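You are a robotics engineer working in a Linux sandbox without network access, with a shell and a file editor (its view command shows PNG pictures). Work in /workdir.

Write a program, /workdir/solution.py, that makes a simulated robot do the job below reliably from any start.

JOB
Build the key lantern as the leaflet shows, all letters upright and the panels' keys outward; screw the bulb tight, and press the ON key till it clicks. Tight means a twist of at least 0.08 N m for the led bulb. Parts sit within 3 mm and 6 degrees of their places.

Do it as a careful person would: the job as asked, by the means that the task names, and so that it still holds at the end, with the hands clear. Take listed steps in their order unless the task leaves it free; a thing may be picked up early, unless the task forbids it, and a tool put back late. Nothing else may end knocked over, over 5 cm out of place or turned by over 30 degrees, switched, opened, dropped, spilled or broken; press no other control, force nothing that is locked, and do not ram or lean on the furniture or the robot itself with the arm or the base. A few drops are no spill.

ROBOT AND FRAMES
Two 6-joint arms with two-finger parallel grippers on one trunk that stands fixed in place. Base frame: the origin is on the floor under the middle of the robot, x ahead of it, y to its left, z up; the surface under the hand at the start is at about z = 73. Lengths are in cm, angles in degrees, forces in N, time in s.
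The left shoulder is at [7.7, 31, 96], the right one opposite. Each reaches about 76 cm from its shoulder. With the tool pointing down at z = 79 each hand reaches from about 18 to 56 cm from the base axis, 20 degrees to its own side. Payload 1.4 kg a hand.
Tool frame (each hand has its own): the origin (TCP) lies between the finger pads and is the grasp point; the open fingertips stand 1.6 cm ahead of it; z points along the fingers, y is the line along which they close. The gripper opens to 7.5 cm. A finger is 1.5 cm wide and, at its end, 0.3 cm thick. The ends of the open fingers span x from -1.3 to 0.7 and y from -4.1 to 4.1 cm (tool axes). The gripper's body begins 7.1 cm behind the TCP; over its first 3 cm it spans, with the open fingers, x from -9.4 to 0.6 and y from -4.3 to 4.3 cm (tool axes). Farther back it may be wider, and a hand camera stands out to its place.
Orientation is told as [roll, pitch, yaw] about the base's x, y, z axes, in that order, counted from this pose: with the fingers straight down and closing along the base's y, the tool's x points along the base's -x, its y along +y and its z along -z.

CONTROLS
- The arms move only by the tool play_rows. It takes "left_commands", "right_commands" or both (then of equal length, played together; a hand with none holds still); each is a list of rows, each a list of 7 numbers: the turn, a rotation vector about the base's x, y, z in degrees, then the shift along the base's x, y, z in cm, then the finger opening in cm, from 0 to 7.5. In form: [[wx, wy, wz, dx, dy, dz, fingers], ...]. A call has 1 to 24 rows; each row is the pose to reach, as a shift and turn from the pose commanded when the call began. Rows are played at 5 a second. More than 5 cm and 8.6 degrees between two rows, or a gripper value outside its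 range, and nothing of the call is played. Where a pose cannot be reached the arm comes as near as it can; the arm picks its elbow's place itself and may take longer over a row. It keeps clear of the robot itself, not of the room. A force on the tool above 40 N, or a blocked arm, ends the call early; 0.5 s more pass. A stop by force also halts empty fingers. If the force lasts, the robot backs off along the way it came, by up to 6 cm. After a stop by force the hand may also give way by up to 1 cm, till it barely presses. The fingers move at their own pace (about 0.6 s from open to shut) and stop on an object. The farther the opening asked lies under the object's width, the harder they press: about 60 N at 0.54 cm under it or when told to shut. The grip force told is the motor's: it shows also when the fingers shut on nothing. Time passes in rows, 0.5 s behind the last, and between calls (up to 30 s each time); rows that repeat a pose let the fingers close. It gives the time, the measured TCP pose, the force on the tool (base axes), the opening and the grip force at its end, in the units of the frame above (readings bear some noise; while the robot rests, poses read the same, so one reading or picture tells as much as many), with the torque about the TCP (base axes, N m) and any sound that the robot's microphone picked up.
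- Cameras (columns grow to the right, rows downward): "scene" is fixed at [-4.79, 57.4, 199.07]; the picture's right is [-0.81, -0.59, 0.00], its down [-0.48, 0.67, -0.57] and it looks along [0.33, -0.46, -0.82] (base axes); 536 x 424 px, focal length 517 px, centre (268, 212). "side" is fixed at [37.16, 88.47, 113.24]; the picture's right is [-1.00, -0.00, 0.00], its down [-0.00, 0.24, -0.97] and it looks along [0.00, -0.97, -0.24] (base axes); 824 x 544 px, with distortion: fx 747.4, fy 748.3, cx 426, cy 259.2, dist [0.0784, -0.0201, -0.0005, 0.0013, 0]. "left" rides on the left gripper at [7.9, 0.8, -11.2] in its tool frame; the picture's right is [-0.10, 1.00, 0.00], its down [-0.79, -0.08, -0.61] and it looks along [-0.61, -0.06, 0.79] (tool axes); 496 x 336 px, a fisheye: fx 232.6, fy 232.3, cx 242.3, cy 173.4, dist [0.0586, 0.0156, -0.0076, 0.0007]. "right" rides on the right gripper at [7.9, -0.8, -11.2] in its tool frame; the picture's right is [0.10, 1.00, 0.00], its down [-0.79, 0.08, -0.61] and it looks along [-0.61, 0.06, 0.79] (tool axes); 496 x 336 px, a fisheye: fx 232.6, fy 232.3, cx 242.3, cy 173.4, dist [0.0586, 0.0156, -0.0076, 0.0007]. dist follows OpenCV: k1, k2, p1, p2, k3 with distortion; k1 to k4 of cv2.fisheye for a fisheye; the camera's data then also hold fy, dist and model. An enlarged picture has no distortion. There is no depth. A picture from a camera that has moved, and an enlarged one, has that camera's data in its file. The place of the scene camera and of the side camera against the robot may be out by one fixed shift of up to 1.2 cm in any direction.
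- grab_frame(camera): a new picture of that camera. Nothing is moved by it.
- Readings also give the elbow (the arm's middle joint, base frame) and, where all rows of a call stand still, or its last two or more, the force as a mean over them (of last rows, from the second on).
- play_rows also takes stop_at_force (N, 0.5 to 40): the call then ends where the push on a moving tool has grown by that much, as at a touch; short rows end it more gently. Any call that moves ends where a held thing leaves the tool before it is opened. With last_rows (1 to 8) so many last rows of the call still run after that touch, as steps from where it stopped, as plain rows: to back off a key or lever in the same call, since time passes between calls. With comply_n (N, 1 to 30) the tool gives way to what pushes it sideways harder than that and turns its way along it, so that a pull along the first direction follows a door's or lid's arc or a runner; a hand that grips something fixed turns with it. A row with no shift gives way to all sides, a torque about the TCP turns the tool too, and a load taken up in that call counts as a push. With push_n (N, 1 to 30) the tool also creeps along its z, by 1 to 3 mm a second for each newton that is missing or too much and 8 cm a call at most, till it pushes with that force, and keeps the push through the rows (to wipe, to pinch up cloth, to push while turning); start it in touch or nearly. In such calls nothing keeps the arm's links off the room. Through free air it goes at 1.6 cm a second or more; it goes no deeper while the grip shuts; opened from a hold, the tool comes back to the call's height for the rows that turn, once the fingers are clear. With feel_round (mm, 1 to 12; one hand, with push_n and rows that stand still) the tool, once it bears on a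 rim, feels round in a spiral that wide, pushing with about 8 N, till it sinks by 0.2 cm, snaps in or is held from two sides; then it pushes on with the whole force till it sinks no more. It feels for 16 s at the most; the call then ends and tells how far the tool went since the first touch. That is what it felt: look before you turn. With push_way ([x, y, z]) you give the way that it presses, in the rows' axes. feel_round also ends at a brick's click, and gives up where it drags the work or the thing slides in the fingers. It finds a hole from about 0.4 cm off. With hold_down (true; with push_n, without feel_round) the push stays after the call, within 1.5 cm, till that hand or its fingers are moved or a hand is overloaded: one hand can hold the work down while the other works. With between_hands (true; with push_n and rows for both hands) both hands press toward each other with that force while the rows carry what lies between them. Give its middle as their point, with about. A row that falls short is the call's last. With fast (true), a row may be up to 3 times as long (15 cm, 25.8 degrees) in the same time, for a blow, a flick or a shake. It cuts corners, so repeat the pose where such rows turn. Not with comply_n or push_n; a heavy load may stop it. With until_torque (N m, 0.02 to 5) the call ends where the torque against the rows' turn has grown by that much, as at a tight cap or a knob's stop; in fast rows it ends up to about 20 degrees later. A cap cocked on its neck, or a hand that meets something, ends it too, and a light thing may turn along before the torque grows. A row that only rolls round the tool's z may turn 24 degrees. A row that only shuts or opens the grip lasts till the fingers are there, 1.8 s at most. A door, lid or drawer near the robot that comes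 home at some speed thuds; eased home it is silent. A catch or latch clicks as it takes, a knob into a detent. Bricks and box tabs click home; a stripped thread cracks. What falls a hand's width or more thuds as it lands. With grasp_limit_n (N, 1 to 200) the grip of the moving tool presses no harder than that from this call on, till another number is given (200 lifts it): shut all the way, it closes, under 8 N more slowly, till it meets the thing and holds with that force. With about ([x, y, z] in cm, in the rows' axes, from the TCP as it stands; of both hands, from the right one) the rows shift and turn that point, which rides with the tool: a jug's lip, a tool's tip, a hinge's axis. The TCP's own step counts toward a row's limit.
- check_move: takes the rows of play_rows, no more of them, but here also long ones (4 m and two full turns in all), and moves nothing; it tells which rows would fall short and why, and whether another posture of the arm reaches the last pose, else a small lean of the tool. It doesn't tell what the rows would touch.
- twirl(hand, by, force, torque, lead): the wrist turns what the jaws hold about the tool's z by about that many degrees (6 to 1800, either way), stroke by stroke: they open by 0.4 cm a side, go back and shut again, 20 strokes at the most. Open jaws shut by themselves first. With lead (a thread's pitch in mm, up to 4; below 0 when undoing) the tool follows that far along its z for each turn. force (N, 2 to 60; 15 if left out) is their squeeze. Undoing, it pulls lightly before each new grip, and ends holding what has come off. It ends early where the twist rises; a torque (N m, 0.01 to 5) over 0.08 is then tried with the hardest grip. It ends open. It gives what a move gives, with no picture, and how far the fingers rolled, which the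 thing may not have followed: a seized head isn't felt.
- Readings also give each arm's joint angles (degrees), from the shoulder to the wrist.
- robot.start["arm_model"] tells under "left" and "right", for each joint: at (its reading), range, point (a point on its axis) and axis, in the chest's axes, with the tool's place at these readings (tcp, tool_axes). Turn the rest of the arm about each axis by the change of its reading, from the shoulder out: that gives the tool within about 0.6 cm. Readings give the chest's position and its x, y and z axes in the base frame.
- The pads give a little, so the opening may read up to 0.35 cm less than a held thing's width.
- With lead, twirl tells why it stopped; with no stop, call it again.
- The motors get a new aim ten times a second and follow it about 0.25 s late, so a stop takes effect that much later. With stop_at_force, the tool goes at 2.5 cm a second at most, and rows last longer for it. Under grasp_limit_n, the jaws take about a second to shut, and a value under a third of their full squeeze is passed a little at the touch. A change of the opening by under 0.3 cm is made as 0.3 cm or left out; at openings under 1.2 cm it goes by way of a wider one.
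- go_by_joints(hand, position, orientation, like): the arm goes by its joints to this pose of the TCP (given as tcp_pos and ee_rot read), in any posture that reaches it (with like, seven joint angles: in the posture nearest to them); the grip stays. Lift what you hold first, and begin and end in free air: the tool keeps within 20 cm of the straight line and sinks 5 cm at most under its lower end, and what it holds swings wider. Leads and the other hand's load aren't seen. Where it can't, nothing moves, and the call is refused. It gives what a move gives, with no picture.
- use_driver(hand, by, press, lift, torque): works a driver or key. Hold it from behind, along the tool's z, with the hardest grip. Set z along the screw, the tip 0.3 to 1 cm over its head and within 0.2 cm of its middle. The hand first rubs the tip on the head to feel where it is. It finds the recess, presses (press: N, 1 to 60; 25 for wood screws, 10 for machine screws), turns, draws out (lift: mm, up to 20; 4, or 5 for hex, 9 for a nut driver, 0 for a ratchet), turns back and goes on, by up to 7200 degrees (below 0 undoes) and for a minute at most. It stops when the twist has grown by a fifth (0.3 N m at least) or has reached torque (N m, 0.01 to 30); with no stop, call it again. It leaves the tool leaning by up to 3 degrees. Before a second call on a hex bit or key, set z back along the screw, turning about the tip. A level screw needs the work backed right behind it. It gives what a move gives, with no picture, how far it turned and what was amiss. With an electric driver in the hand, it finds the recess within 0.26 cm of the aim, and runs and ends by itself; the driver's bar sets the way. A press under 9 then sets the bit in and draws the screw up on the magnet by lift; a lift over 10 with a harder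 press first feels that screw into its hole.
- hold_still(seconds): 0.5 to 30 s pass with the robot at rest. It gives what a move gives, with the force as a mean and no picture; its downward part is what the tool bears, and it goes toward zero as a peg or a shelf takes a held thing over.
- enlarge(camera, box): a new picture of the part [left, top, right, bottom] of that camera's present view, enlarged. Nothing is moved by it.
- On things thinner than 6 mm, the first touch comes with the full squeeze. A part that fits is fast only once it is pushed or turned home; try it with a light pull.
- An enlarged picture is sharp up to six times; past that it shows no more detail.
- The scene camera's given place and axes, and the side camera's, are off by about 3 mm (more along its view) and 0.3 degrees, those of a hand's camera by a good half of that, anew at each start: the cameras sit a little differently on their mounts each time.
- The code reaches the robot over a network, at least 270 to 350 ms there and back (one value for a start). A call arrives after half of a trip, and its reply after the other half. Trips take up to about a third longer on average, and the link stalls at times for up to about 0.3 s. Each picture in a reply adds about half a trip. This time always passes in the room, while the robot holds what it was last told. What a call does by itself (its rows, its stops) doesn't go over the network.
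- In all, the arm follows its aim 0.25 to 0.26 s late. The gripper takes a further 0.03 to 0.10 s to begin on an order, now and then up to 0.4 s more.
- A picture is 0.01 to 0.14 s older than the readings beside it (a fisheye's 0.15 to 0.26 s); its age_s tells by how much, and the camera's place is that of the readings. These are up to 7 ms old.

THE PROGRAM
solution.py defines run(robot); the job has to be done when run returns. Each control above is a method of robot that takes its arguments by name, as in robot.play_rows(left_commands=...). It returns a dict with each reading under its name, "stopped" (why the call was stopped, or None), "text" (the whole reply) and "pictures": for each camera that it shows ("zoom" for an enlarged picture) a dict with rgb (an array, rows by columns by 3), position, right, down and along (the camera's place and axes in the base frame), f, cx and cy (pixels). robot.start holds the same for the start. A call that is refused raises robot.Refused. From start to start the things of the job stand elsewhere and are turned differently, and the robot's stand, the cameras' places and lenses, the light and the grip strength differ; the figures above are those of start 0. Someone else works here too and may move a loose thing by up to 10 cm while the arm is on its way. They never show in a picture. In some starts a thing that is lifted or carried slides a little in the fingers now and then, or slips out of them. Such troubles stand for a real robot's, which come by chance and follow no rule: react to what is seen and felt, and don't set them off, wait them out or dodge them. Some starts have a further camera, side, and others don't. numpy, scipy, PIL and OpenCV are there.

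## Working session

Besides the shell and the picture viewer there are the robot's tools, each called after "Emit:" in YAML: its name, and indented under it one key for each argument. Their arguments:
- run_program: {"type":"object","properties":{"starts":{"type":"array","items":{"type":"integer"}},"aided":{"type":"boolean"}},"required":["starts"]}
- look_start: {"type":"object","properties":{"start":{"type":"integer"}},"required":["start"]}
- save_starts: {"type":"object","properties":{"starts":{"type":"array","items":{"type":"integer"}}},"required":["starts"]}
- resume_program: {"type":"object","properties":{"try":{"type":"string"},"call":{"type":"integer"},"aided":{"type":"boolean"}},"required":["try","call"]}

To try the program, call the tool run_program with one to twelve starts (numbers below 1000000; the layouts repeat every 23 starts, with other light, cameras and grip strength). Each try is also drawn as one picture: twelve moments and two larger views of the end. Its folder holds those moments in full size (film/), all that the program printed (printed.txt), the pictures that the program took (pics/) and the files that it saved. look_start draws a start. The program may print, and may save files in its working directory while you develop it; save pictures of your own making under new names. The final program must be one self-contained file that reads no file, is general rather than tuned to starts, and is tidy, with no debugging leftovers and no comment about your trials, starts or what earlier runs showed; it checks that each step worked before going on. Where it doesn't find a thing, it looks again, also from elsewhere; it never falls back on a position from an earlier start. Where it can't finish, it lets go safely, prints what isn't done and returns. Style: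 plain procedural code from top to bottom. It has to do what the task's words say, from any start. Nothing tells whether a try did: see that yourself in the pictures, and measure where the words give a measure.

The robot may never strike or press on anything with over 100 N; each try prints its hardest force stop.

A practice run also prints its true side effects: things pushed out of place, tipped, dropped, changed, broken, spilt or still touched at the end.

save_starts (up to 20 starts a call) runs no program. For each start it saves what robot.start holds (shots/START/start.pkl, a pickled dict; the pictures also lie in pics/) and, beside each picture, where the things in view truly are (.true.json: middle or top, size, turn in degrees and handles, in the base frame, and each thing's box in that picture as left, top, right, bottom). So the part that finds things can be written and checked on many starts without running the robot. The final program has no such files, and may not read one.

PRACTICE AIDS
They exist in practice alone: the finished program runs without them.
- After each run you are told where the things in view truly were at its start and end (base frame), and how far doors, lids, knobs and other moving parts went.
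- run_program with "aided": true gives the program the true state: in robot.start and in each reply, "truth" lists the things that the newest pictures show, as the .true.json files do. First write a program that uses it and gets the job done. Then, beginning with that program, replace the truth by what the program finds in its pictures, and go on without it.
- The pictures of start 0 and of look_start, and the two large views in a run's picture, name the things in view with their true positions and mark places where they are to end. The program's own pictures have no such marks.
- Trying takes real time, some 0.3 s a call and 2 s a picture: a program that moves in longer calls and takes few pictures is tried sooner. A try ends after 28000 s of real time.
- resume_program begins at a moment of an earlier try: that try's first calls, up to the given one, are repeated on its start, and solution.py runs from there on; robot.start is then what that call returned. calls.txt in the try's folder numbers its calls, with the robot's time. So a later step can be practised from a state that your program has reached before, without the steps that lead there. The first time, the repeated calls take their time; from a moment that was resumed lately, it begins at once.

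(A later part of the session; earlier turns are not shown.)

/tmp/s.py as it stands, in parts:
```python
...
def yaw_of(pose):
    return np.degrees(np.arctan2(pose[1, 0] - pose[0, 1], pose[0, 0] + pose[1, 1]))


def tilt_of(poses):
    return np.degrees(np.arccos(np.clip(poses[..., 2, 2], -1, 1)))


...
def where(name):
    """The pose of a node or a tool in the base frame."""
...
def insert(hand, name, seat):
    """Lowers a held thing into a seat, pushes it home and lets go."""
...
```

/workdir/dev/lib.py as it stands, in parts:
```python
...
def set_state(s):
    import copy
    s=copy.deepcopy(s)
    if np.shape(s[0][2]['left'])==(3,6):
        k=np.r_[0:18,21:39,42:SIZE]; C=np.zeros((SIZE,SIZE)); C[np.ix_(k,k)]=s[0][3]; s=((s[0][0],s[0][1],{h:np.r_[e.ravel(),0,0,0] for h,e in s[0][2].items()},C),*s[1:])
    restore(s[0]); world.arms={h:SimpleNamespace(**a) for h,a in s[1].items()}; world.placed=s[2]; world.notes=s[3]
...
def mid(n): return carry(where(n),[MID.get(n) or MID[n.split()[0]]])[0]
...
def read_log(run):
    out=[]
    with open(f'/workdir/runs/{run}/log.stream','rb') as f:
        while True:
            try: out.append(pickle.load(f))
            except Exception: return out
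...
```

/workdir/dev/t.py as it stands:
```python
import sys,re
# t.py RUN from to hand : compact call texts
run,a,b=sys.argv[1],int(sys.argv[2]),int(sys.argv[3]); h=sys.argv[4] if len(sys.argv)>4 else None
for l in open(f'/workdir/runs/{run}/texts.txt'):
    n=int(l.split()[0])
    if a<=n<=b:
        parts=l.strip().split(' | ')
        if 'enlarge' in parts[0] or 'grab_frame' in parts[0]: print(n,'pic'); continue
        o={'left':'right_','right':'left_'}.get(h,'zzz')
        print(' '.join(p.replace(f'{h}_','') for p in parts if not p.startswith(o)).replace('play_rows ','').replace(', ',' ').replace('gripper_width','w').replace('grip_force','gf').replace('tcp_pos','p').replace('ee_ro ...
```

```bash
cd /workdir; grep -B3 -A1 "left the tool" runs/039_start275/texts.txt | cut -c1-700; sed -n 275,300p runs/039_start275/log.txt | cut -c1-130; sed -n 248,275p runs/039_start258/log.txt | cut -c1-130
```

```text
494 play_rows {} [6] t: 926.5 | left_tcp_pos: [41.64, -8.63, 96.03] | left_ee_rot: [-8.6, -68.4, 13.0] | left_force: [-4.2, 0.3, 6.8] | left_torque: [0.04, 0.1, 0.0] | left_gripper_width: 0.26 | left_grip_force: 54.8 | right_tcp_pos: [22.13, -49.1, 100.83] | right_ee_rot: [1.6, -13.8, -53.6] | right_force: [0.9, 0.0, -0.7] | right_torque: [-0.01, -0.04, -0.05] | right_gripper_width: 7.42 | right_grip_force: 0.0 | left joints allow a turn about the tool's z of: [160.0, -70.0]
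495 play_rows {} [17] t: 930.7 | left_tcp_pos: [41.2, -9.06, 95.51] | left_ee_rot: [-9.8, -67.1, 13.0] | left_force: [-4.5, 0.2, 8.0] | left_torque: [0.06, -0.15, 0.06] | left_gripper_width: 0.23 | left_grip_force: 54.4 | right_tcp_pos: [22.13, -49.11, 100.84] | right_ee_rot: [1.6, -13.8, -53.7] | right_force: [1.3, -0.4, -0.1] | right_torque: [0.02, -0.05, -0.06] | right_gripper_width: 7.42 | right_grip_force: 0.1 | left joints allow a turn about the tool's z of: [160.0, -70.0]
496 play_rows {} [17] t: 935.0 | left_tcp_pos: [41.31, -9.84, 95.03] | left_ee_rot: [-13.5, -67.4, 15.5] | left_force: [-5.3, -1.5, 7.5] | left_torque: [0.07, -0.1, 0.06] | left_gripper_width: 0.23 | left_grip_force: 54.8 | right_tcp_pos: [22.11, -49.12, 100.86] | right_ee_rot: [1.5, -13.8, -53.7] | right_force: [0.8, -1.3, -0.1] | right_torque: [-0.01, -0.03, -0.04] | right_gripper_width: 7.42 | right_grip_force: 0.0 | left joints allow a turn about the tool's z of: [160.0, -70.0]
497 play_rows {} [10] t: 936.7 | left_tcp_pos: [41.11, -10.21, 98.87] | left_ee_rot: [-17.7, -67.6, 19.1] | left_force: [-0.1, 0.5, -0.6] | left_torque: [-0.06, 0.04, -0.02] | left_gripper_width: 0.0 | left_grip_force: 28.0 | right_tcp_pos: [22.11, -49.12, 100.86] | right_ee_rot: [1.5, -13.9, -53.7] | right_force: [0.8, -0.5, -0.5] | right_torque: [0.01, -0.08, -0.05] | right_gripper_width: 7.42 | right_grip_force: 0.0 | left joints allow a turn about the tool's z of: [160.0, -70.0] | stopped in row 5 (left hand): the held thing left the tool; the commanded pose is now the measured one
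498 go_by_joints {'hand': 'left', 'position': [41.10365679472311, -10.211947058399186, 98.86566919964996], 'orientation': [-17.760132057287933, -67.62214026331618, 19.125425209176402]} [] t: 937.8 | left_tcp_pos: [41.01, -10.21, 98.77] | left_ee_rot: [-16.9, -67.6, 18.2] | left_force: [0.2, 0.0, 0.1] | left_torque: [0.02, -0.01, -0.01] | left_gripper_width: 0.0 | left_grip_force: 28.3 | right_tcp_pos: [22.15, -49.09, 100.85] | right_ee_rot: [1.6, -13.8, -53.7] | right_force: [-0.6, -0.5, 0.1] | right_torque: [0.0, 0.0, -0.02] | right_gripper_width: 7.42 | right_grip_force: 0.1
274 c481 t=902 refit panel 1 [ 0.86 12.   23.35 19.69 28.97]
275 c485 t=907 refit panel 1 [ 0.85  1.   31.87 27.44 26.59]
276 c487 t=910 hover panel 1 [ 0.03  0.01 12.96  0.15 -0.02 -0.03]
277 c488 t=914 landed panel 1 [-0.25  0.3  10.92  0.66  0.44  0.08]
278 c489 t=914 refit panel 1 [ 0.84  1.   30.74 26.7  25.68]
279 c489 t=914 seen panel 1 [-0.14  0.28 10.8   0.55  0.09  0.05]
280 c490 t=917 nudged panel 1 [-0.27 -0.81 10.76 -1.46  0.59  0.58]
281 c491 t=917 refit panel 1 [ 0.83 12.    7.47 24.66 26.97]
282 c491 t=917 seen panel 1 [-0.39 -0.38 10.52  1.07 -1.09  0.79]
283 c492 t=920 sunk panel 1 [-0.96  0.83 10.25  1.95  3.1   0.85]
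284 c493 t=924 sunk panel 1 [ 1.02  0.84  7.37  0.57 -1.18 -1.58]
285 c494 t=926 sunk panel 1 [-0.56  1.4   7.51  2.6   2.55  0.11]
286 c495 t=931 sunk panel 1 [ 0.09  1.92  6.86  3.17  1.45 -0.81]
287 c496 t=935 sunk panel 1 [-0.13  3.1   6.56  4.68  2.09 -1.7 ]
288 c499 t=939 TROUBLE panel 1 the left arm was stopped: stopped in row 5 (left hand): the held thing left the tool; the commanded
289 c502 t=944 identify panel 1 [ 0.39 -1.81  0.  ]
290 c504 t=948 identify panel 1 [ 0.28 -4.66  0.  ]
291 c507 t=955 wide left 
292 c509 t=959 wide left 
293 c511 t=962 wide left 
294 c513 t=966 wide left 
295 c516 t=976 wide right 
296 c518 t=980 wide right 
297 c520 t=983 wide right 
298 c522 t=988 wide right 
299 c525 t=997 wide left 
247 c435 t=844 seen post 4 [-0.05 -0.03  1.06 -0.38  0.01 -0.25]
248 c436 t=847 sunk post 4 [-0.14 -0.14 -0.06 -0.35  0.16 -0.03]
249 c440 t=852 refit post 4 [ 0.82  1.   43.84 42.41 40.59]
250 c440 t=852 left post 4 [-0.08  0.05 -0.15  0.06 -0.61  0.35]
251 c440 t=852 DONE post 4 
252 c440 t=852 plan panel 1 ('left', 40, 8, 20)
253 c445 t=865 round panel board [  0.83   0.69 150.29]
254 c446 t=865 refit panel 1 [ 0.76  1.   31.19 29.57 28.71]
255 c450 t=871 refit panel 1 [ 0.86 12.   65.48 62.2  73.79]
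256 c453 t=877 closed panel 1 [ 0.33  0.06 -0.03 -0.03  0.36  0.08  0.13]
257 c456 t=881 TROUBLE panel 1 the left arm was stopped: stopped in row 5 (left hand): the held thing left the tool; the commanded
258 c459 t=884 refit panel 1 [ 0.7   1.   43.96 41.44 38.5 ]
259 c463 t=893 identify plinth [  0.76 153.02   0.  ]
260 c466 t=902 refit panel 1 [ 0.66  1.   37.37 34.08 33.09]
261 c466 t=902 plan panel 1 ('left', 40, 8, 20)
262 c469 t=907 round panel board [  0.81   0.71 157.13]
263 c470 t=907 refit panel 1 [ 0.75  1.   31.18 30.44 29.18]
264 c472 t=910 refit panel 1 [ 0.75  1.   29.74 27.82 25.41]
265 c474 t=914 closed panel 1 [ 0.33  0.02 -0.01 -0.    0.08  0.01  0.16]
266 c476 t=916 refit panel 1 [ 0.81  1.   26.51 25.03 24.06]
267 c476 t=916 onward panel 1 32.0
268 c476 t=916 regrip panel 1 [ 49.57  10.92  73.94 156.79  25.74  19.47  50.  ]
269 c479 t=925 round plinth [ 0.94  0.69 81.86]
270 c479 t=925 round panel board [ 0.53  0.72 91.68]
271 c480 t=925 refit panel 1 [ 0.84  1.   29.05 28.03 26.99]
272 c486 t=939 closed panel 1 [ 0.33  0.01  0.07 -0.07 -0.35  0.11  0.37]
273 c488 t=941 refit panel 1 [ 0.84  1.   29.08 27.4  23.9 ]
274 c490 t=948 refit panel 1 [ 0.82  1.   28.18 25.42 25.72]
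```

```bash
cd /workdir/dev; cat w.py; cat r8.py; grep -vE " (refit|identify|wide|round|letters|rack) " ../runs/039_start295/log.txt | cut -c1-130 | head -48; sed -n 54,66p ../runs/039_start272/log.txt
```

```text
from lib import *
# usage: w.py RUNPREFIX COLS SCALE start:idx ...
ims=[];lab=[];C={}
for a in sys.argv[4:]:
    s,ii=a.split(':'); r=f'{sys.argv[1]}_start{s}'; L=C.setdefault(r,None) or read_log(r); C[r]=L
    for i in ii.split(','):
        n,v,st=L[int(i)][:3]
        if v is None: continue
        set_state(st); k=float(sys.argv[3])
        ims.append(overlay(remake(v),k=k) if not os.environ.get('RAW') else cv2.resize(v['rgb'],None,fx=k,fy=k,interpolation=cv2.INTER_AREA)); lab.append(f'{s}:{i} {n}')
sheet(ims,int(sys.argv[2]),labels=lab)
from lib import *
import lib
lib.report=lambda *a:None
def why(n):
    G=GRIPS[kind(n)]
    print(n,'at',where(n)[:3,3],'axis',where(n)[:3,2])
    for h in HANDS:
        T=where(n)@products(G.poses,G.leans); q,m=reach(h,T); q2,m2=reach(h,shift(z=RISES[kind(n)][0])@T); lik=(np.abs(T[:,2,1])<.56)&(T[:,2,2]<-.05); ok=(np.minimum(m,m2)>2)&lik
        if not ok.any(): print(h,'unreachable',np.minimum(m,m2)[lik].max().round(),m[lik].max().round()); continue
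        names=['room']+[x for x in things() if x!=n]; R=[]
        for o in names:
            sc=scene_of(ROOM if o=='room' else [(where(o),b) for b in SHAPES[o]['bounds']])
            c,rad=arm_balls(h,q[ok],G.width+2*G.gaps[-1]); R.append(clearance(c,rad*1.12,sc))
        R=np.array(R)
        for b in np.argsort(-R.min(0))[:3]: print(h,'n=%d best %.2f by %s tilt %.0f margin %.0f'%(ok.sum(),R.min(0)[b],names[R[:,b].argmin()],tilt_of(T[ok][b]@DOWN),np.minimum(m,m2)[ok][b]))
        print(h,'takings',np.sort(takings(n,h,obstacles(None,[n]))[0])[:6])
if __name__=='__main__':
  for a in sys.argv[1:]:
    r,i,n=a.split(':'); L=read_log(r); set_state(L[int(i)][2]); why(n)
    print('truth',[t for e in L[:int(i)+1] if e[5] for t in e[5] if n in t['name']][-1:])
 32 c53 t=114 posts  [[0, 24, -12, 0], [0, 12, -24, -8], [10, 24, -12, 0], [18, 0, 0, -11]]
 37 c60 t=123 SURVEYED  
 38 c60 t=123 site  [  40.     -7.25  -86.96  237.29 1071.56]
 39 c60 t=123 plan plinth ('right', 5, 3, 0)
 43 c71 t=151 closed plinth [ 2.48  0.04 -0.13 -0.06  0.28  0.06  0.08]
 48 c85 t=173 DONE plinth 
 49 c85 t=173 plan keycap ('right', 124, 107, 28)
 56 c96 t=197 closed keycap [  0.     0.45   0.12  -0.36 -20.83   5.01  20.59]
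 57 c98 t=200 TROUBLE keycap the fingers missed the keycap
 60 c103 t=215 plan keycap ('right', 252, 51, 28)
 64 c107 t=227 TROUBLE keycap the keycap is not as it was
 67 c113 t=246 plan keycap ('right', 257, 105, 24)
 73 c126 t=272 closed keycap [  2.11  -0.5    0.43  -0.35 -21.76  -4.41 -20.41]
 74 c128 t=275 TROUBLE keycap the fingers missed the keycap
 78 c136 t=296 plan keycap ('right', 208, 46, 28)
 84 c146 t=318 closed keycap [ 1.3  -0.13 -0.18  0.08  0.23 -0.25  0.07]
 86 c148 t=320 onward keycap inf
 87 c148 t=320 stopover keycap [ 51.53 -22.01  73.9  166.22]
 92 c160 t=345 left keycap [ 15.52  19.33  -2.05 -47.81 100.43 -95.07]
 93 c160 t=345 plan keycap ('right', 87, 21, 37)
100 c171 t=369 closed keycap [ 1.71 -0.15  0.   -0.02  0.01 -0.13 -0.11]
102 c173 t=370 onward keycap inf
103 c173 t=370 stopover keycap [ 39.99 -42.35  74.26  73.14]
107 c176 t=381 TROUBLE keycap the roof has been moved
117 c199 t=434 plan keycap ('right', 197, 12, 5)
123 c207 t=448 closed keycap [ 1.71 -0.02 -0.17 -0.02  0.14 -0.39  0.09]
125 c209 t=450 onward keycap inf
126 c209 t=450 stopover keycap [ 36.27 -25.22  73.9  267.15]
129 c221 t=471 left keycap [ 17.77   3.7   -2.04  83.09 -46.52 -45.11]
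130 c221 t=471 plan keycap ('right', 88, 23, 44)
135 c225 t=483 TROUBLE keycap the keycap is not as it was
139 c232 t=501 plan keycap ('right', 128, 52, 19)
146 c242 t=525 closed keycap [ 1.71  0.12  0.14 -0.03  6.34 -0.38  7.6 ]
148 c244 t=526 onward keycap inf
149 c244 t=526 stopover keycap [ 48.4  -20.79  73.37  70.82]
154 c255 t=549 left keycap [13.66 16.59 -3.67 -0.75  0.26 18.83]
155 c255 t=549 plan keycap ('right', 18, 14, 1)
163 c265 t=567 closed keycap [ 1.71 -0.07 -0.02 -0.06  0.14 -0.21  0.06]
165 c267 t=569 onward keycap 5.0
168 c274 t=581 hover keycap [-0.04  0.01  0.92  0.07  0.1   0.  ]
169 c275 t=583 landed keycap [-0.05  0.13 -0.08  0.08 -0.02 -0.05]
171 c276 t=583 seen keycap [-0.03  0.09 -0.07  0.17  0.1  -0.15]
172 c277 t=586 sunk keycap [-0.    0.12 -0.02  0.24  0.03 -0.18]
175 c281 t=591 left keycap [ 0.01 -0.    0.09 -2.45 -1.42 -4.  ]
176 c281 t=591 press  ('right', 36, 5)
183 c291 t=605 closed keycap [ 1.67  0.28 -0.03  0.02  0.16  0.44 -0.47]
184 c292 t=609 pressed  (12, True, [-1.3, -0.4, 10.4], None)
187 c296 t=613 pressed keycap [-0.1  -0.02  0.04 -2.86 -1.31 -3.68]
 53 c91 t=185 DONE plinth 
 54 c91 t=185 plan keycap ('right', 171, 106, 35)
 55 c94 t=197 round post board [ 0.49  0.87 76.65]
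 56 c94 t=197 round roof [ 0.68  0.8  20.57]
 57 c95 t=197 refit keycap [0.85 1.   9.52 8.6  8.18]
 58 c95 t=197 letters keycap [3.3  0.19]
 59 c99 t=202 refit keycap [0.8  1.   8.65 8.23 7.89]
 60 c99 t=202 letters keycap [4.32 1.79]
 61 c103 t=210 closed keycap [  0.     0.21   0.03  -0.22 -21.38   2.2   13.36]
 62 c105 t=214 TROUBLE keycap the fingers missed the keycap
 63 c108 t=222 identify plinth [ 0.78 61.55  0.  ]
 64 c111 t=230 identify keycap [0.84 7.73 1.  ]
 65 c111 t=230 plan keycap ('right', 323, 32, 36)
```

```bash
cd /workdir/dev; python3 w.py 039 3 0.9 272:55,57,59,64 295:52,54,59,62,63; python3 r8.py 039_start295:190:bulb; python3 - <<'EOF'
import sys; sys.path.insert(0,'/workdir/dev')
from lib import *
for r,a,b in (('039_start272',54,72),('039_start295',49,86)):
    L=read_log(r); last=None
    for i in range(a,b):
        T=[t for t in L[i][5] or [] if 'keycap' in t['name']]
        if T and T[0]!=last: last=T[0]; print(r,i,L[i][0],T[0])
EOF
```

```text
bulb at [66.42 19.08 74.75] axis [ 0.9  -0.38  0.21]
left unreachable -3.0 -3.0
right unreachable -32.0 -32.0
truth [{'name': 'led bulb', 'centre': [65.4, 19.3, 74.4], 'size': [3.5, 3.5, 5.8], 'yaw': -140.0, 'tilt': 73, 'foot_top_z': [71.3, 77.6]}]
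039_start272 54 plan keycap {'name': 'red keycap', 'centre': [57.7, -55.4, 74.6], 'size': [1.8, 1.8, 1.4], 'yaw': 161.0, 'tilt': 0, 'foot_top_z': [73.9, 75.2]}
039_start272 61 closed keycap {'name': 'red keycap', 'centre': [56.8, -58.7, 73.7], 'size': [1.8, 1.8, 1.4], 'yaw': 177.0, 'tilt': 180, 'foot_top_z': [73.0, 74.3]}
039_start272 71 closed keycap {'name': 'red keycap', 'centre': [56.8, -58.6, 73.7], 'size': [1.8, 1.8, 1.4], 'yaw': 178.0, 'tilt': 180, 'foot_top_z': [73.0, 74.4]}
039_start295 49 plan keycap {'name': 'red keycap', 'centre': [57.7, -55.4, 74.6], 'size': [1.8, 1.8, 1.4], 'yaw': 161.0, 'tilt': 0, 'foot_top_z': [73.9, 75.2]}
039_start295 54 refit keycap {'name': 'red keycap', 'centre': [57.7, -55.3, 74.6], 'size': [1.8, 1.8, 1.4], 'yaw': 161.0, 'tilt': 0, 'foot_top_z': [73.9, 75.2]}
039_start295 56 closed keycap {'name': 'red keycap', 'centre': [55.5, -57.2, 73.9], 'size': [1.8, 1.8, 1.4], 'yaw': 167.0, 'tilt': 93, 'foot_top_z': [72.9, 74.8]}
039_start295 71 refit keycap {'name': 'red keycap', 'centre': [55.5, -57.3, 74.0], 'size': [1.8, 1.8, 1.4], 'yaw': 167.0, 'tilt': 95, 'foot_top_z': [72.9, 75.0]}
039_start295 73 closed keycap {'name': 'red keycap', 'centre': [56.2, -57.5, 73.9], 'size': [1.8, 1.8, 1.4], 'yaw': 174.0, 'tilt': 94, 'foot_top_z': [72.9, 74.9]}
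039_start295 74 TROUBLE keycap {'name': 'red keycap', 'centre': [56.2, -57.5, 73.9], 'size': [1.8, 1.8, 1.4], 'yaw': 174.0, 'tilt': 93, 'foot_top_z': [72.9, 74.8]}
039_start295 84 closed keycap {'name': 'red keycap', 'centre': [56.2, -57.6, 73.9], 'size': [1.8, 1.8, 1.4], 'yaw': 174.0, 'tilt': 93, 'foot_top_z': [73.0, 74.8]}
039_start295 85 refit keycap {'name': 'red keycap', 'centre': [55.8, -57.3, 75.5], 'size': [1.8, 1.8, 1.4], 'yaw': 174.0, 'tilt': 93, 'foot_top_z': [74.5, 76.4]}
```

View /workdir/m.png

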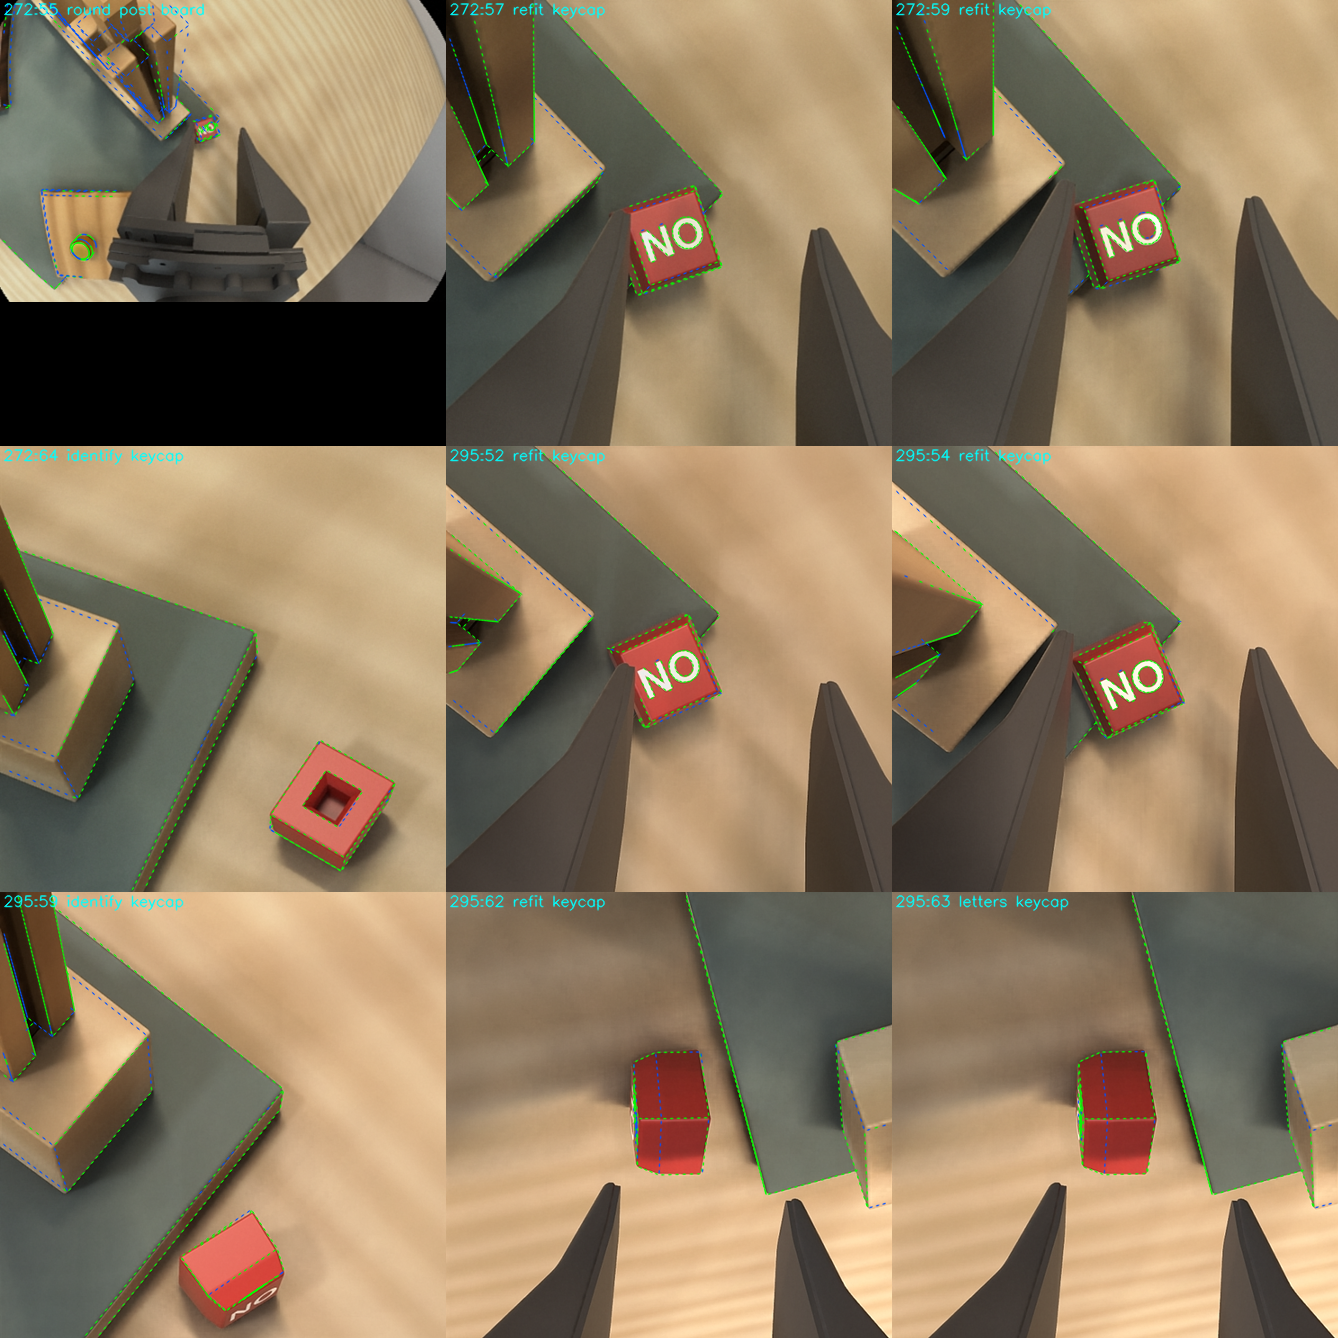

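```bash
cd /workdir/dev; grep -vE " (refit|identify|wide|round|letters|rack) " ../runs/039_start260/log.txt | cut -c1-130 | sed -n 6,42p; python3 - <<'EOF'
import sys; sys.path.insert(0,'/workdir/dev')
from lib import *
for r,a,b in (('039_start260',45,130),('039_start267',50,150),('039_start269',50,100)):
    L=read_log(r); last=None
    for i in range(a,b):
        T=[t for t in L[i][5] or [] if 'keycap' in t['name']]
        if T and T[0]!=last or 'TROUBLE' in L[i][0] or 'closed' in L[i][0] or 'stopover' in L[i][0]: last=T[0] if T else last; print(r,i,L[i][0],last['centre'],last['yaw'],last['tilt'],np.round(L[i][3],1) if 'closed' in L[i][0] or 'stopover' in L[i][0] else L[i][3] if 'TROUBLE' in L[i][0] else '')
EOF
```

```text
 48 c89 t=175 DONE plinth 
 49 c89 t=175 plan keycap ('right', 136, 112, 34)
 55 c96 t=186 TROUBLE keycap the right arm cannot reach
 59 c103 t=202 plan keycap ('right', 118, 104, 24)
 65 c117 t=228 closed keycap [ 0.   -1.43 -0.22 -1.07 14.07 -4.56 20.05]
 66 c119 t=231 TROUBLE keycap the fingers missed the keycap
 69 c124 t=242 plan keycap ('right', 86, 59, 23)
 75 c136 t=265 closed keycap [ 1.76 -0.34 -0.06 -0.52 -0.03 -0.29  7.1 ]
 77 c138 t=267 onward keycap 16.0
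 80 c148 t=284 hover keycap [ 0.01  0.05  0.95  0.09 -0.22  0.16]
 81 c149 t=287 landed keycap [ 0.14 -0.   -0.29 -0.01 -0.3  -0.09]
 83 c150 t=287 seen keycap [ 0.16  2.39  1.33  3.68 -2.59  4.36]
 85 c152 t=289 doubt keycap [ 0.26 -1.   -0.1 ]
 86 c154 t=296 swings keycap [  0.06 -10.11   0.25  -5.18  -5.18]
 87 c154 t=296 second keycap [ 0. -0. -0. -0. -0. -0.]
 88 c154 t=296 doubt keycap [ 0.26 -1.   -0.1 ]
 89 c156 t=299 swings keycap [ 0.12 -8.81  0.31 -1.67 -1.67]
 90 c156 t=299 second keycap [ 0.  0. -0.  0.  0. -0.]
 91 c156 t=299 doubt keycap [ 0.26 -1.   -0.1 ]
 92 c158 t=302 swings keycap [ 0.14 -8.15  0.26 -2.45 -2.45]
 93 c158 t=302 second keycap [ 0. -0.  0. -0. -0.  0.]
 96 c166 t=317 hover keycap [ 0.05  0.01  1.   -0.04 -0.11  0.07]
 97 c167 t=320 landed keycap [-0.04 -0.03 -0.27 -0.28 -0.19  0.08]
 99 c168 t=320 seen keycap [-0.03 -0.05 -0.29 -0.22 -0.1   0.07]
100 c169 t=323 sunk keycap [-0.11 -0.08 -0.3  -0.46  0.12  0.26]
108 c184 t=348 left keycap [ -0.99  -8.68  -1.43  34.05 175.95  -3.3 ]
109 c184 t=348 plan keycap ('right', 278, 14, 2)
116 c192 t=362 closed keycap [ 1.72 -0.07 -0.11 -0.    0.23 -0.13 -0.21]
118 c194 t=364 onward keycap inf
119 c194 t=364 stopover keycap [ 35.22  12.51  74.59 277.65]
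123 c207 t=392 left keycap [  -1.52   25.28   -2.47 -173.9    38.19   -0.18]
124 c207 t=392 plan keycap ('left', 282, 14, 2)
130 c217 t=414 closed keycap [ 1.72 -0.07 -0.03 -0.04  0.28 -0.01  0.02]
132 c219 t=415 onward keycap inf
133 c219 t=415 stopover keycap [ 33.7    9.03  74.35 273.29]
137 c229 t=432 left keycap [ -4.08  21.75  -2.48  65.91 166.29   3.54]
138 c229 t=432 plan keycap ('left', 300, 13, 2)
039_start260 45 round frame [58.4, -22.4, 74.2] -54.0 32 
039_start260 55 TROUBLE keycap [58.4, -22.4, 74.2] -54.0 32 the right arm cannot reach
039_start260 56 identify plinth [58.4, -22.3, 74.2] -55.0 32 
039_start260 65 closed keycap [58.5, -21.7, 74.2] -62.0 35 [ 0.  -1.4 -0.2 -1.1 14.1 -4.6 20. ]
039_start260 66 TROUBLE keycap [58.5, -21.7, 74.2] -62.0 35 the fingers missed the keycap
039_start260 75 closed keycap [59.8, -21.2, 74.5] -65.0 78 [ 1.8 -0.3 -0.1 -0.5 -0.  -0.3  7.1]
039_start260 76 refit keycap [60.2, -21.2, 77.4] -65.0 77 
039_start260 78 refit keycap [38.2, -11.1, 80.5] 0.0 39 
039_start260 79 refit keycap [38.3, -12.7, 80.1] -1.0 36 
039_start260 80 hover keycap [38.3, -13.4, 80.1] -4.0 34 
039_start260 81 landed keycap [38.4, -13.4, 78.9] -5.0 34 
039_start260 84 refit keycap [38.9, -13.4, 80.5] -5.0 34 
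039_start260 86 swings keycap [38.9, -13.4, 80.6] -4.0 34 
039_start260 89 swings keycap [39.0, -13.3, 80.6] -4.0 34 
039_start260 92 swings keycap [39.0, -13.3, 80.7] -4.0 34 
039_start260 94 refit keycap [39.0, -13.3, 80.7] -4.0 34 
039_start260 95 refit keycap [38.2, -16.0, 79.3] -8.0 39 
039_start260 96 hover keycap [38.2, -16.0, 78.9] -8.0 39 
039_start260 97 landed keycap [38.2, -16.1, 77.7] -8.0 39 
039_start260 100 sunk keycap [38.2, -16.1, 77.8] -8.0 39 
039_start260 101 refit keycap [37.5, -20.6, 74.6] -19.0 180 
039_start260 116 closed keycap [37.6, -20.6, 74.6] -19.0 179 [ 1.7 -0.1 -0.1 -0.   0.2 -0.1 -0.2]
039_start260 117 refit keycap [37.8, -20.5, 77.2] -19.0 179 
039_start260 119 stopover keycap [37.8, -20.5, 77.2] -19.0 179 [ 35.2  12.5  74.6 277.7]
039_start260 120 round tube [34.2, 13.1, 76.1] -20.0 158 
039_start260 122 identify keycap [35.4, 13.1, 73.7] -22.0 180 
039_start267 50 rack panel 4 [59.3, -20.5, 73.9] 96.0 93 
039_start267 57 closed plinth [59.3, -20.5, 73.9] 96.0 93 [ 2.6 -0.1  0.  -0.2  0.3 -0.1 -0.3]
039_start267 69 closed keycap [59.1, -20.4, 74.1] 103.0 93 [ 1.7 -0.3 -0.2 -0.1 -6.8 -0.8 -6.8]
039_start267 70 refit keycap [58.7, -20.4, 76.1] 103.0 94 
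039_start267 72 stopover keycap [58.7, -20.4, 76.1] 103.0 94 [ 35.1 -14.   73.9 249.3]
039_start267 73 TROUBLE keycap [58.7, -20.4, 76.1] 103.0 94 no clear way for the right arm
039_start267 74 identify plinth [21.1, -48.1, 98.3] 36.0 100 
039_start267 76 stopover keycap [21.1, -48.1, 98.3] 36.0 100 [ 36.8 -12.2  73.9 255.1]
039_start267 77 round plinth [37.4, -11.5, 75.7] 117.0 90 
039_start267 81 identify keycap [38.1, -11.4, 73.9] 117.0 93 
039_start267 89 closed keycap [38.0, -11.4, 73.9] 117.0 93 [ 1.3 -0.  -0.2  0.   0.4  0.   0.1]
039_start267 90 refit keycap [38.0, -11.4, 76.4] 117.0 93 
039_start267 92 stopover keycap [38.0, -11.4, 76.4] 117.0 93 [ 41.9 -39.4  74.7 157.8]
039_start267 93 round post board [41.6, -38.5, 77.1] 178.0 91 
039_start267 97 identify keycap [41.7, -38.3, 74.8] 178.0 93 
039_start267 108 closed keycap [41.8, -38.3, 74.8] 179.0 93 [ 1.7 -0.2  0.1 -0.  -0.1 -0.3  0.1]
039_start267 109 refit keycap [41.7, -38.3, 77.4] 179.0 93 
039_start267 111 stopover keycap [41.7, -38.3, 77.4] 179.0 93 [ 44.3 -34.   74.7 184.2]
039_start267 112 round post board [44.0, -34.2, 77.0] -6.0 90 
039_start267 116 identify keycap [44.1, -34.2, 74.8] -6.0 93 
039_start267 126 TROUBLE keycap [44.1, -34.2, 74.8] -6.0 93 the keycap is not as it was
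039_start267 138 closed keycap [44.2, -34.2, 74.8] -7.0 93 [ 1.7 -0.2  0.1 -0.1 -0.1 -0.2  0.3]
039_start267 139 refit keycap [44.1, -34.2, 77.2] -7.0 93 
039_start267 141 stopover keycap [44.1, -34.2, 77.2] -7.0 93 [ 44.4 -39.2  74.1  70.1]
039_start267 142 round post board [44.3, -38.5, 77.0] 164.0 25 
039_start267 146 identify keycap [44.5, -38.7, 74.6] 164.0 0 
039_start269 50 refit keycap [52.8, -48.7, 73.9] -77.0 93 
039_start269 52 closed keycap [52.8, -48.6, 73.9] -78.0 94 [ 1.3  0.1  0.1  0.2 -0.3  0.4 -0. ]
039_start269 53 refit keycap [52.5, -48.5, 75.8] -72.0 94 
039_start269 55 stopover keycap [52.5, -48.5, 75.8] -72.0 94 [ 34.6 -11.3  73.9 250.6]
039_start269 56 round plinth [35.3, -10.8, 76.0] -57.0 90 
039_start269 59 identify keycap [35.5, -10.9, 73.9] 37.0 93 
039_start269 68 closed keycap [35.8, -10.7, 73.9] 39.0 92 [ 1.3 -0.1  0.1 -0.2 -0.3 -0.1 -0. ]
039_start269 69 refit keycap [35.8, -10.7, 76.4] 40.0 92 
039_start269 71 stopover keycap [35.8, -10.7, 76.4] 40.0 92 [ 33.9 -12.6  73.9 238.9]
039_start269 72 round plinth [34.5, -11.9, 76.6] 106.0 90 
039_start269 74 identify keycap [34.4, -11.9, 73.9] 29.0 93 
039_start269 81 TROUBLE keycap [34.4, -11.9, 73.9] 29.0 93 the keycap is not as it was
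039_start269 91 closed keycap [34.4, -11.9, 73.9] 40.0 93 [ 1.7 -0.2  0.1 -0.  -0.2 -0.3  0.1]
039_start269 92 refit keycap [34.6, -11.8, 76.6] 42.0 92 
039_start269 94 stopover keycap [34.6, -11.8, 76.6] 42.0 92 [ 47.1 -28.8  74.8  91.8]
039_start269 95 round post board [46.8, -28.2, 77.2] -74.0 89 
039_start269 98 identify keycap [47.0, -28.0, 74.8] 87.0 93 
```

```bash
cd /workdir/dev; sed -n 250,276p ../runs/039_start275/log.txt | cut -c1-120; python3 t.py 039_start275 484 497 left | cut -c1-220;  python3 w.py 039 3 0.9 275:271,273,274,275,278,281; python3 - <<'EOF'
import sys; sys.path.insert(0,'/workdir/dev')
from lib import *
L=read_log('039_start275')
for i in range(262,290):
    set_state(L[i][2]); T=[t for t in L[i][5] or [] if 'panel' in t['name'] and 'board' not in t['name'] and norm(np.subtract(t['centre'],mid('panel 1')))<6]
    P=[t for t in L[i][5] or [] if 'plinth' in t['name']]
    print(i,L[i][0],'est',mid('panel 1').round(2),'%.1f %.1f'%(yaw_of(where('panel 1')),tilt_of(where('panel 1'))),[(t['centre'],t['yaw'],t['tilt']) for t in T],'plinth',mid('plinth').round(2),[(t['centre'],t['yaw']) for t in P])
EOF
```

```text
249 c442 t=824 landed post 4 [ 0.07  0.05  0.93 -0.08 -0.2   0.02]
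250 c443 t=824 refit post 4 [ 0.79  1.   27.47 26.98 26.87]
251 c443 t=824 seen post 4 [0.01 0.1  1.04 0.37 0.1  0.12]
252 c444 t=827 sunk post 4 [ 0.04  0.22 -0.24  0.54 -0.16 -0.1 ]
253 c448 t=832 refit post 4 [ 0.87  1.   49.66 46.77 44.94]
254 c448 t=832 left post 4 [ 0.02  0.01 -0.04  0.48  0.07 -0.15]
255 c448 t=832 DONE post 4 
256 c448 t=832 plan panel 1 ('left', 39, 10, 20)
257 c452 t=846 round panel board [  0.88   0.72 173.77]
258 c453 t=846 refit panel 1 [ 0.84  1.   32.64 30.97 29.8 ]
259 c457 t=851 refit panel 1 [ 0.84  1.   33.04 30.89 29.73]
260 c461 t=858 closed panel 1 [ 0.32  0.28 -0.09 -0.02 -0.07  0.09 -0.18]
261 c463 t=860 refit panel 1 [ 0.9   1.   29.44 27.69 26.65]
262 c463 t=860 onward panel 1 29.0
263 c463 t=860 regrip panel 1 [ 51.18  17.79  73.92 -28.19  25.85  19.66  50.  ]
264 c466 t=869 round plinth [ 1.    0.68 99.01]
265 c466 t=869 round panel board [  0.62   0.72 124.26]
266 c467 t=869 refit panel 1 [ 0.85  1.   26.24 24.73 23.8 ]
267 c472 t=881 closed panel 1 [ 0.32  0.27 -0.1  -0.12  0.19  0.06 -0.13]
268 c474 t=883 refit panel 1 [ 0.82 12.   11.19 10.81 22.73]
269 c476 t=888 refit panel 1 [ 0.78  1.   22.05 21.01 19.94]
270 c476 t=888 doubt panel 1 [ 0.06  0.05 -1.  ]
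271 c479 t=896 swings panel 1 [ 0.66 53.79  0.79 87.93 26.29]
272 c479 t=896 second panel 1 [ 0.13 -0.12  0.15  0.21  0.15  0.98]
273 c479 t=896 doubt panel 1 [ 0.03 -1.   -0.06]
274 c481 t=902 refit panel 1 [ 0.86 12.   23.35 19.69 28.97]
275 c485 t=907 refit panel 1 [ 0.85  1.   31.87 27.44 26.59]
484 {} [2] t: 907.0 p: [41.98 -7.68 101.98] r: [-6.7 -64.1 11.1] force: [0.0 -0.4 -1.4] torque: [-0.07 0.02 0.02] w: 0.26 gf: 55.7 left joints allow a turn about the tool's z of: [160.0 -70.0]
485 pic
486 {} [2] t: 909.0 p: [41.96 -7.82 101.79] r: [-7.7 -63.9 12.2] force: [0.1 1.3 -0.5] torque: [0.03 -0.05 0.0] w: 0.26 gf: 56.1 left joints allow a turn about the tool's z of: [170.0 -70.0]
487 {} [2] t: 910.2 p: [41.93 -7.84 101.71] r: [-6.8 -63.7 10.9] force: [0.9 -0.2 -0.2] torque: [0.03 0.01 0.02] w: 0.26 gf: 55.6 left joints allow a turn about the tool's z of: [160.0 -70.0]
488 {} [14] t: 913.9 p: [42.1 -8.01 99.53] r: [-8.0 -64.0 12.1] force: [-1.0 0.8 1.7] torque: [0.02 -0.06 -0.04] w: 0.26 gf: 56.0 left joints allow a turn about the tool's z of: [160.0 -70.0]
489 pic
490 {} [9] t: 917.3 p: [42.1 -7.4 99.47] r: [-3.6 -65.0 8.7] force: [0.9 -1.8 1.5] torque: [0.03 -0.04 0.0] w: 0.26 gf: 55.3 left joints allow a turn about the tool's z of: [160.0 -70.0]
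491 pic
492 {} [6] t: 920.2 p: [41.71 -8.45 98.71] r: [-7.3 -69.0 12.2] force: [-2.1 -0.8 4.4] torque: [0.07 -0.07 0.01] w: 0.26 gf: 56.2 left joints allow a turn about the tool's z of: [160.0 -70.0]
493 {} [17] t: 924.4 p: [40.84 -8.53 96.24] r: [-2.6 -64.9 5.6] force: [-4.8 0.3 4.7] torque: [-0.01 -0.03 0.03] w: 0.26 gf: 54.4 left joints allow a turn about the tool's z of: [160.0 -70.0]
494 {} [6] t: 926.5 p: [41.64 -8.63 96.03] r: [-8.6 -68.4 13.0] force: [-4.2 0.3 6.8] torque: [0.04 0.1 0.0] w: 0.26 gf: 54.8 left joints allow a turn about the tool's z of: [160.0 -70.0]
495 {} [17] t: 930.7 p: [41.2 -9.06 95.51] r: [-9.8 -67.1 13.0] force: [-4.5 0.2 8.0] torque: [0.06 -0.15 0.06] w: 0.23 gf: 54.4 left joints allow a turn about the tool's z of: [160.0 -70.0]
496 {} [17] t: 935.0 p: [41.31 -9.84 95.03] r: [-13.5 -67.4 15.5] force: [-5.3 -1.5 7.5] torque: [0.07 -0.1 0.06] w: 0.23 gf: 54.8 left joints allow a turn about the tool's z of: [160.0 -70.0]
497 {} [10] t: 936.7 p: [41.11 -10.21 98.87] r: [-17.7 -67.6 19.1] force: [-0.1 0.5 -0.6] torque: [-0.06 0.04 -0.02] w: 0.0 gf: 28.0 left joints allow a turn about the tool's z of: [160.0 -70.0] stopped in row 5 (left ha
262 onward panel 1 est [44.16 28.8  82.89] -100.6 1.9 [([44.1, 28.5, 82.6], -100.0, 2)] plinth [43.96 -1.31 75.75] [([44.2, -1.5, 75.7], -179.0)]
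263 regrip panel 1 est [44.16 28.8  82.89] -100.6 1.9 [([44.1, 28.5, 82.6], -100.0, 2)] plinth [43.96 -1.31 75.75] [([44.2, -1.5, 75.7], -179.0)]
264 round plinth est [50.44 17.62 82.42] -28.2 1.2 [([50.4, 17.5, 82.3], -27.0, 2)] plinth [43.96 -1.31 75.75] [([44.2, -1.5, 75.7], -179.0)]
265 round panel board est [50.44 17.62 82.42] -28.2 1.2 [([50.4, 17.5, 82.3], -27.0, 2)] plinth [43.96 -1.31 75.75] [([44.2, -1.5, 75.7], -179.0)]
266 refit panel 1 est [50.44 17.61 82.42] -28.3 1.1 [([50.4, 17.5, 82.3], -27.0, 2)] plinth [43.96 -1.31 75.75] [([44.2, -1.5, 75.7], -179.0)]
267 closed panel 1 est [51.16 17.33 79.42] -28.1 0.0 [([51.7, 16.9, 79.4], -27.0, 0)] plinth [43.96 -1.31 75.75] [([44.2, -1.5, 75.7], -179.0)]
268 refit panel 1 est [50.94 17.32 80.82] -26.7 7.9 [([51.0, 17.3, 80.7], -26.0, 8)] plinth [43.96 -1.31 75.75] [([44.2, -1.5, 75.7], -179.0)]
269 refit panel 1 est [43.34 -8.82 94.69] -0.1 1.9 [([43.3, -9.2, 94.2], 0.0, 2)] plinth [43.96 -1.31 75.75] [([44.2, -1.5, 75.7], -179.0)]
270 doubt panel 1 est [43.05 -8.94 94.48] -0.5 2.2 [([43.3, -9.2, 94.2], 0.0, 2)] plinth [43.96 -1.31 75.75] [([44.2, -1.5, 75.7], -179.0)]
271 swings panel 1 est [43.18 -9.06 94.37] -1.1 2.5 [([43.4, -9.2, 94.2], 0.0, 2)] plinth [43.97 -1.31 75.75] [([44.2, -1.5, 75.7], -179.0)]
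272 second panel 1 est [43.18 -9.06 94.37] -1.1 2.5 [([43.4, -9.2, 94.2], 0.0, 2)] plinth [43.97 -1.31 75.75] [([44.2, -1.5, 75.7], -179.0)]
273 doubt panel 1 est [43.18 -9.06 94.37] -1.1 2.5 [([43.4, -9.2, 94.2], 0.0, 2)] plinth [43.97 -1.31 75.75] [([44.2, -1.5, 75.7], -179.0)]
274 refit panel 1 est [43.7  -9.32 94.04] -4.1 6.0 [([43.5, -9.2, 94.3], 0.0, 2)] plinth [43.97 -1.31 75.75] [([44.2, -1.5, 75.7], -179.0)]
275 refit panel 1 est [44.11 -8.39 94.86] 0.6 0.0 [([44.0, -8.1, 95.0], 5.0, 4)] plinth [43.97 -1.31 75.75] [([44.2, -1.5, 75.7], -179.0)]
276 hover panel 1 est [44.08 -8.4  94.71] 0.6 0.3 [([43.9, -8.3, 94.8], 4.0, 3)] plinth [43.97 -1.31 75.75] [([44.2, -1.5, 75.7], -179.0)]
277 landed panel 1 est [44.31 -8.64 92.64] 0.7 0.7 [([44.1, -8.5, 92.6], 4.0, 4)] plinth [43.97 -1.31 75.75] [([44.2, -1.5, 75.7], -179.0)]
278 refit panel 1 est [44.35 -8.66 92.7 ] 0.8 0.9 [([44.1, -8.5, 92.6], 4.0, 4)] plinth [43.97 -1.31 75.75] [([44.2, -1.5, 75.7], -179.0)]
279 seen panel 1 est [44.24 -8.62 92.55] 0.7 0.6 [([44.1, -8.5, 92.6], 4.0, 4)] plinth [43.97 -1.31 75.75] [([44.2, -1.5, 75.7], -179.0)]
280 nudged panel 1 est [44.31 -7.73 92.44] 1.2 1.5 [([44.2, -7.9, 92.6], 4.0, 5)] plinth [43.97 -1.31 75.75] [([44.2, -1.5, 75.7], -179.0)]
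281 refit panel 1 est [44.61 -7.92 92.27] 1.4 1.9 [([44.2, -7.9, 92.6], 4.0, 5)] plinth [43.97 -1.31 75.75] [([44.2, -1.5, 75.7], -179.0)]
282 seen panel 1 est [44.6  -7.91 92.19] 1.4 1.7 [([44.2, -7.9, 92.6], 4.0, 5)] plinth [43.97 -1.31 75.75] [([44.2, -1.5, 75.7], -179.0)]
283 sunk panel 1 est [44.78 -9.04 91.75] 1.5 3.5 [([44.3, -8.7, 92.1], 5.0, 11)] plinth [43.97 -1.31 75.75] [([44.2, -1.5, 75.7], -179.0)]
284 sunk panel 1 est [43.18 -9.21 89.03] -1.0 1.5 [([44.9, -8.5, 90.4], 2.0, 30)] plinth [43.97 -1.31 75.75] [([44.4, -1.5, 76.2], -179.0)]
285 sunk panel 1 est [44.42 -9.55 89.06] 0.7 3.5 [([45.8, -8.6, 90.3], 5.0, 30)] plinth [43.97 -1.31 75.75] [([44.6, -1.5, 76.5], -179.0)]
286 sunk panel 1 est [ 43.87 -10.03  88.5 ] -0.2 3.4 [([45.6, -8.7, 90.0], 5.0, 34)] plinth [43.97 -1.31 75.75] [([44.5, -1.5, 76.3], -178.0)]
287 sunk panel 1 est [ 44.04 -11.05  88.14] -1.1 5.1 [([45.7, -8.9, 89.7], 5.0, 38)] plinth [43.97 -1.31 75.75] [([44.6, -1.5, 76.3], -178.0)]
288 TROUBLE panel 1 est [ 43.78 -11.57  91.79] -1.5 6.2 [] plinth [43.97 -1.31 75.75] [([44.3, -1.5, 75.7], -179.0)]
289 identify panel 1 est [52.55 24.18 79.89] 165.5 10.4 [([49.5, 27.6, 79.4], -100.0, 2), ([54.8, 26.6, 79.4], -100.0, 2)] plinth [43.92 -1.35 75.75] [([44.3, -1.5, 75.7], -179.0)]
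```

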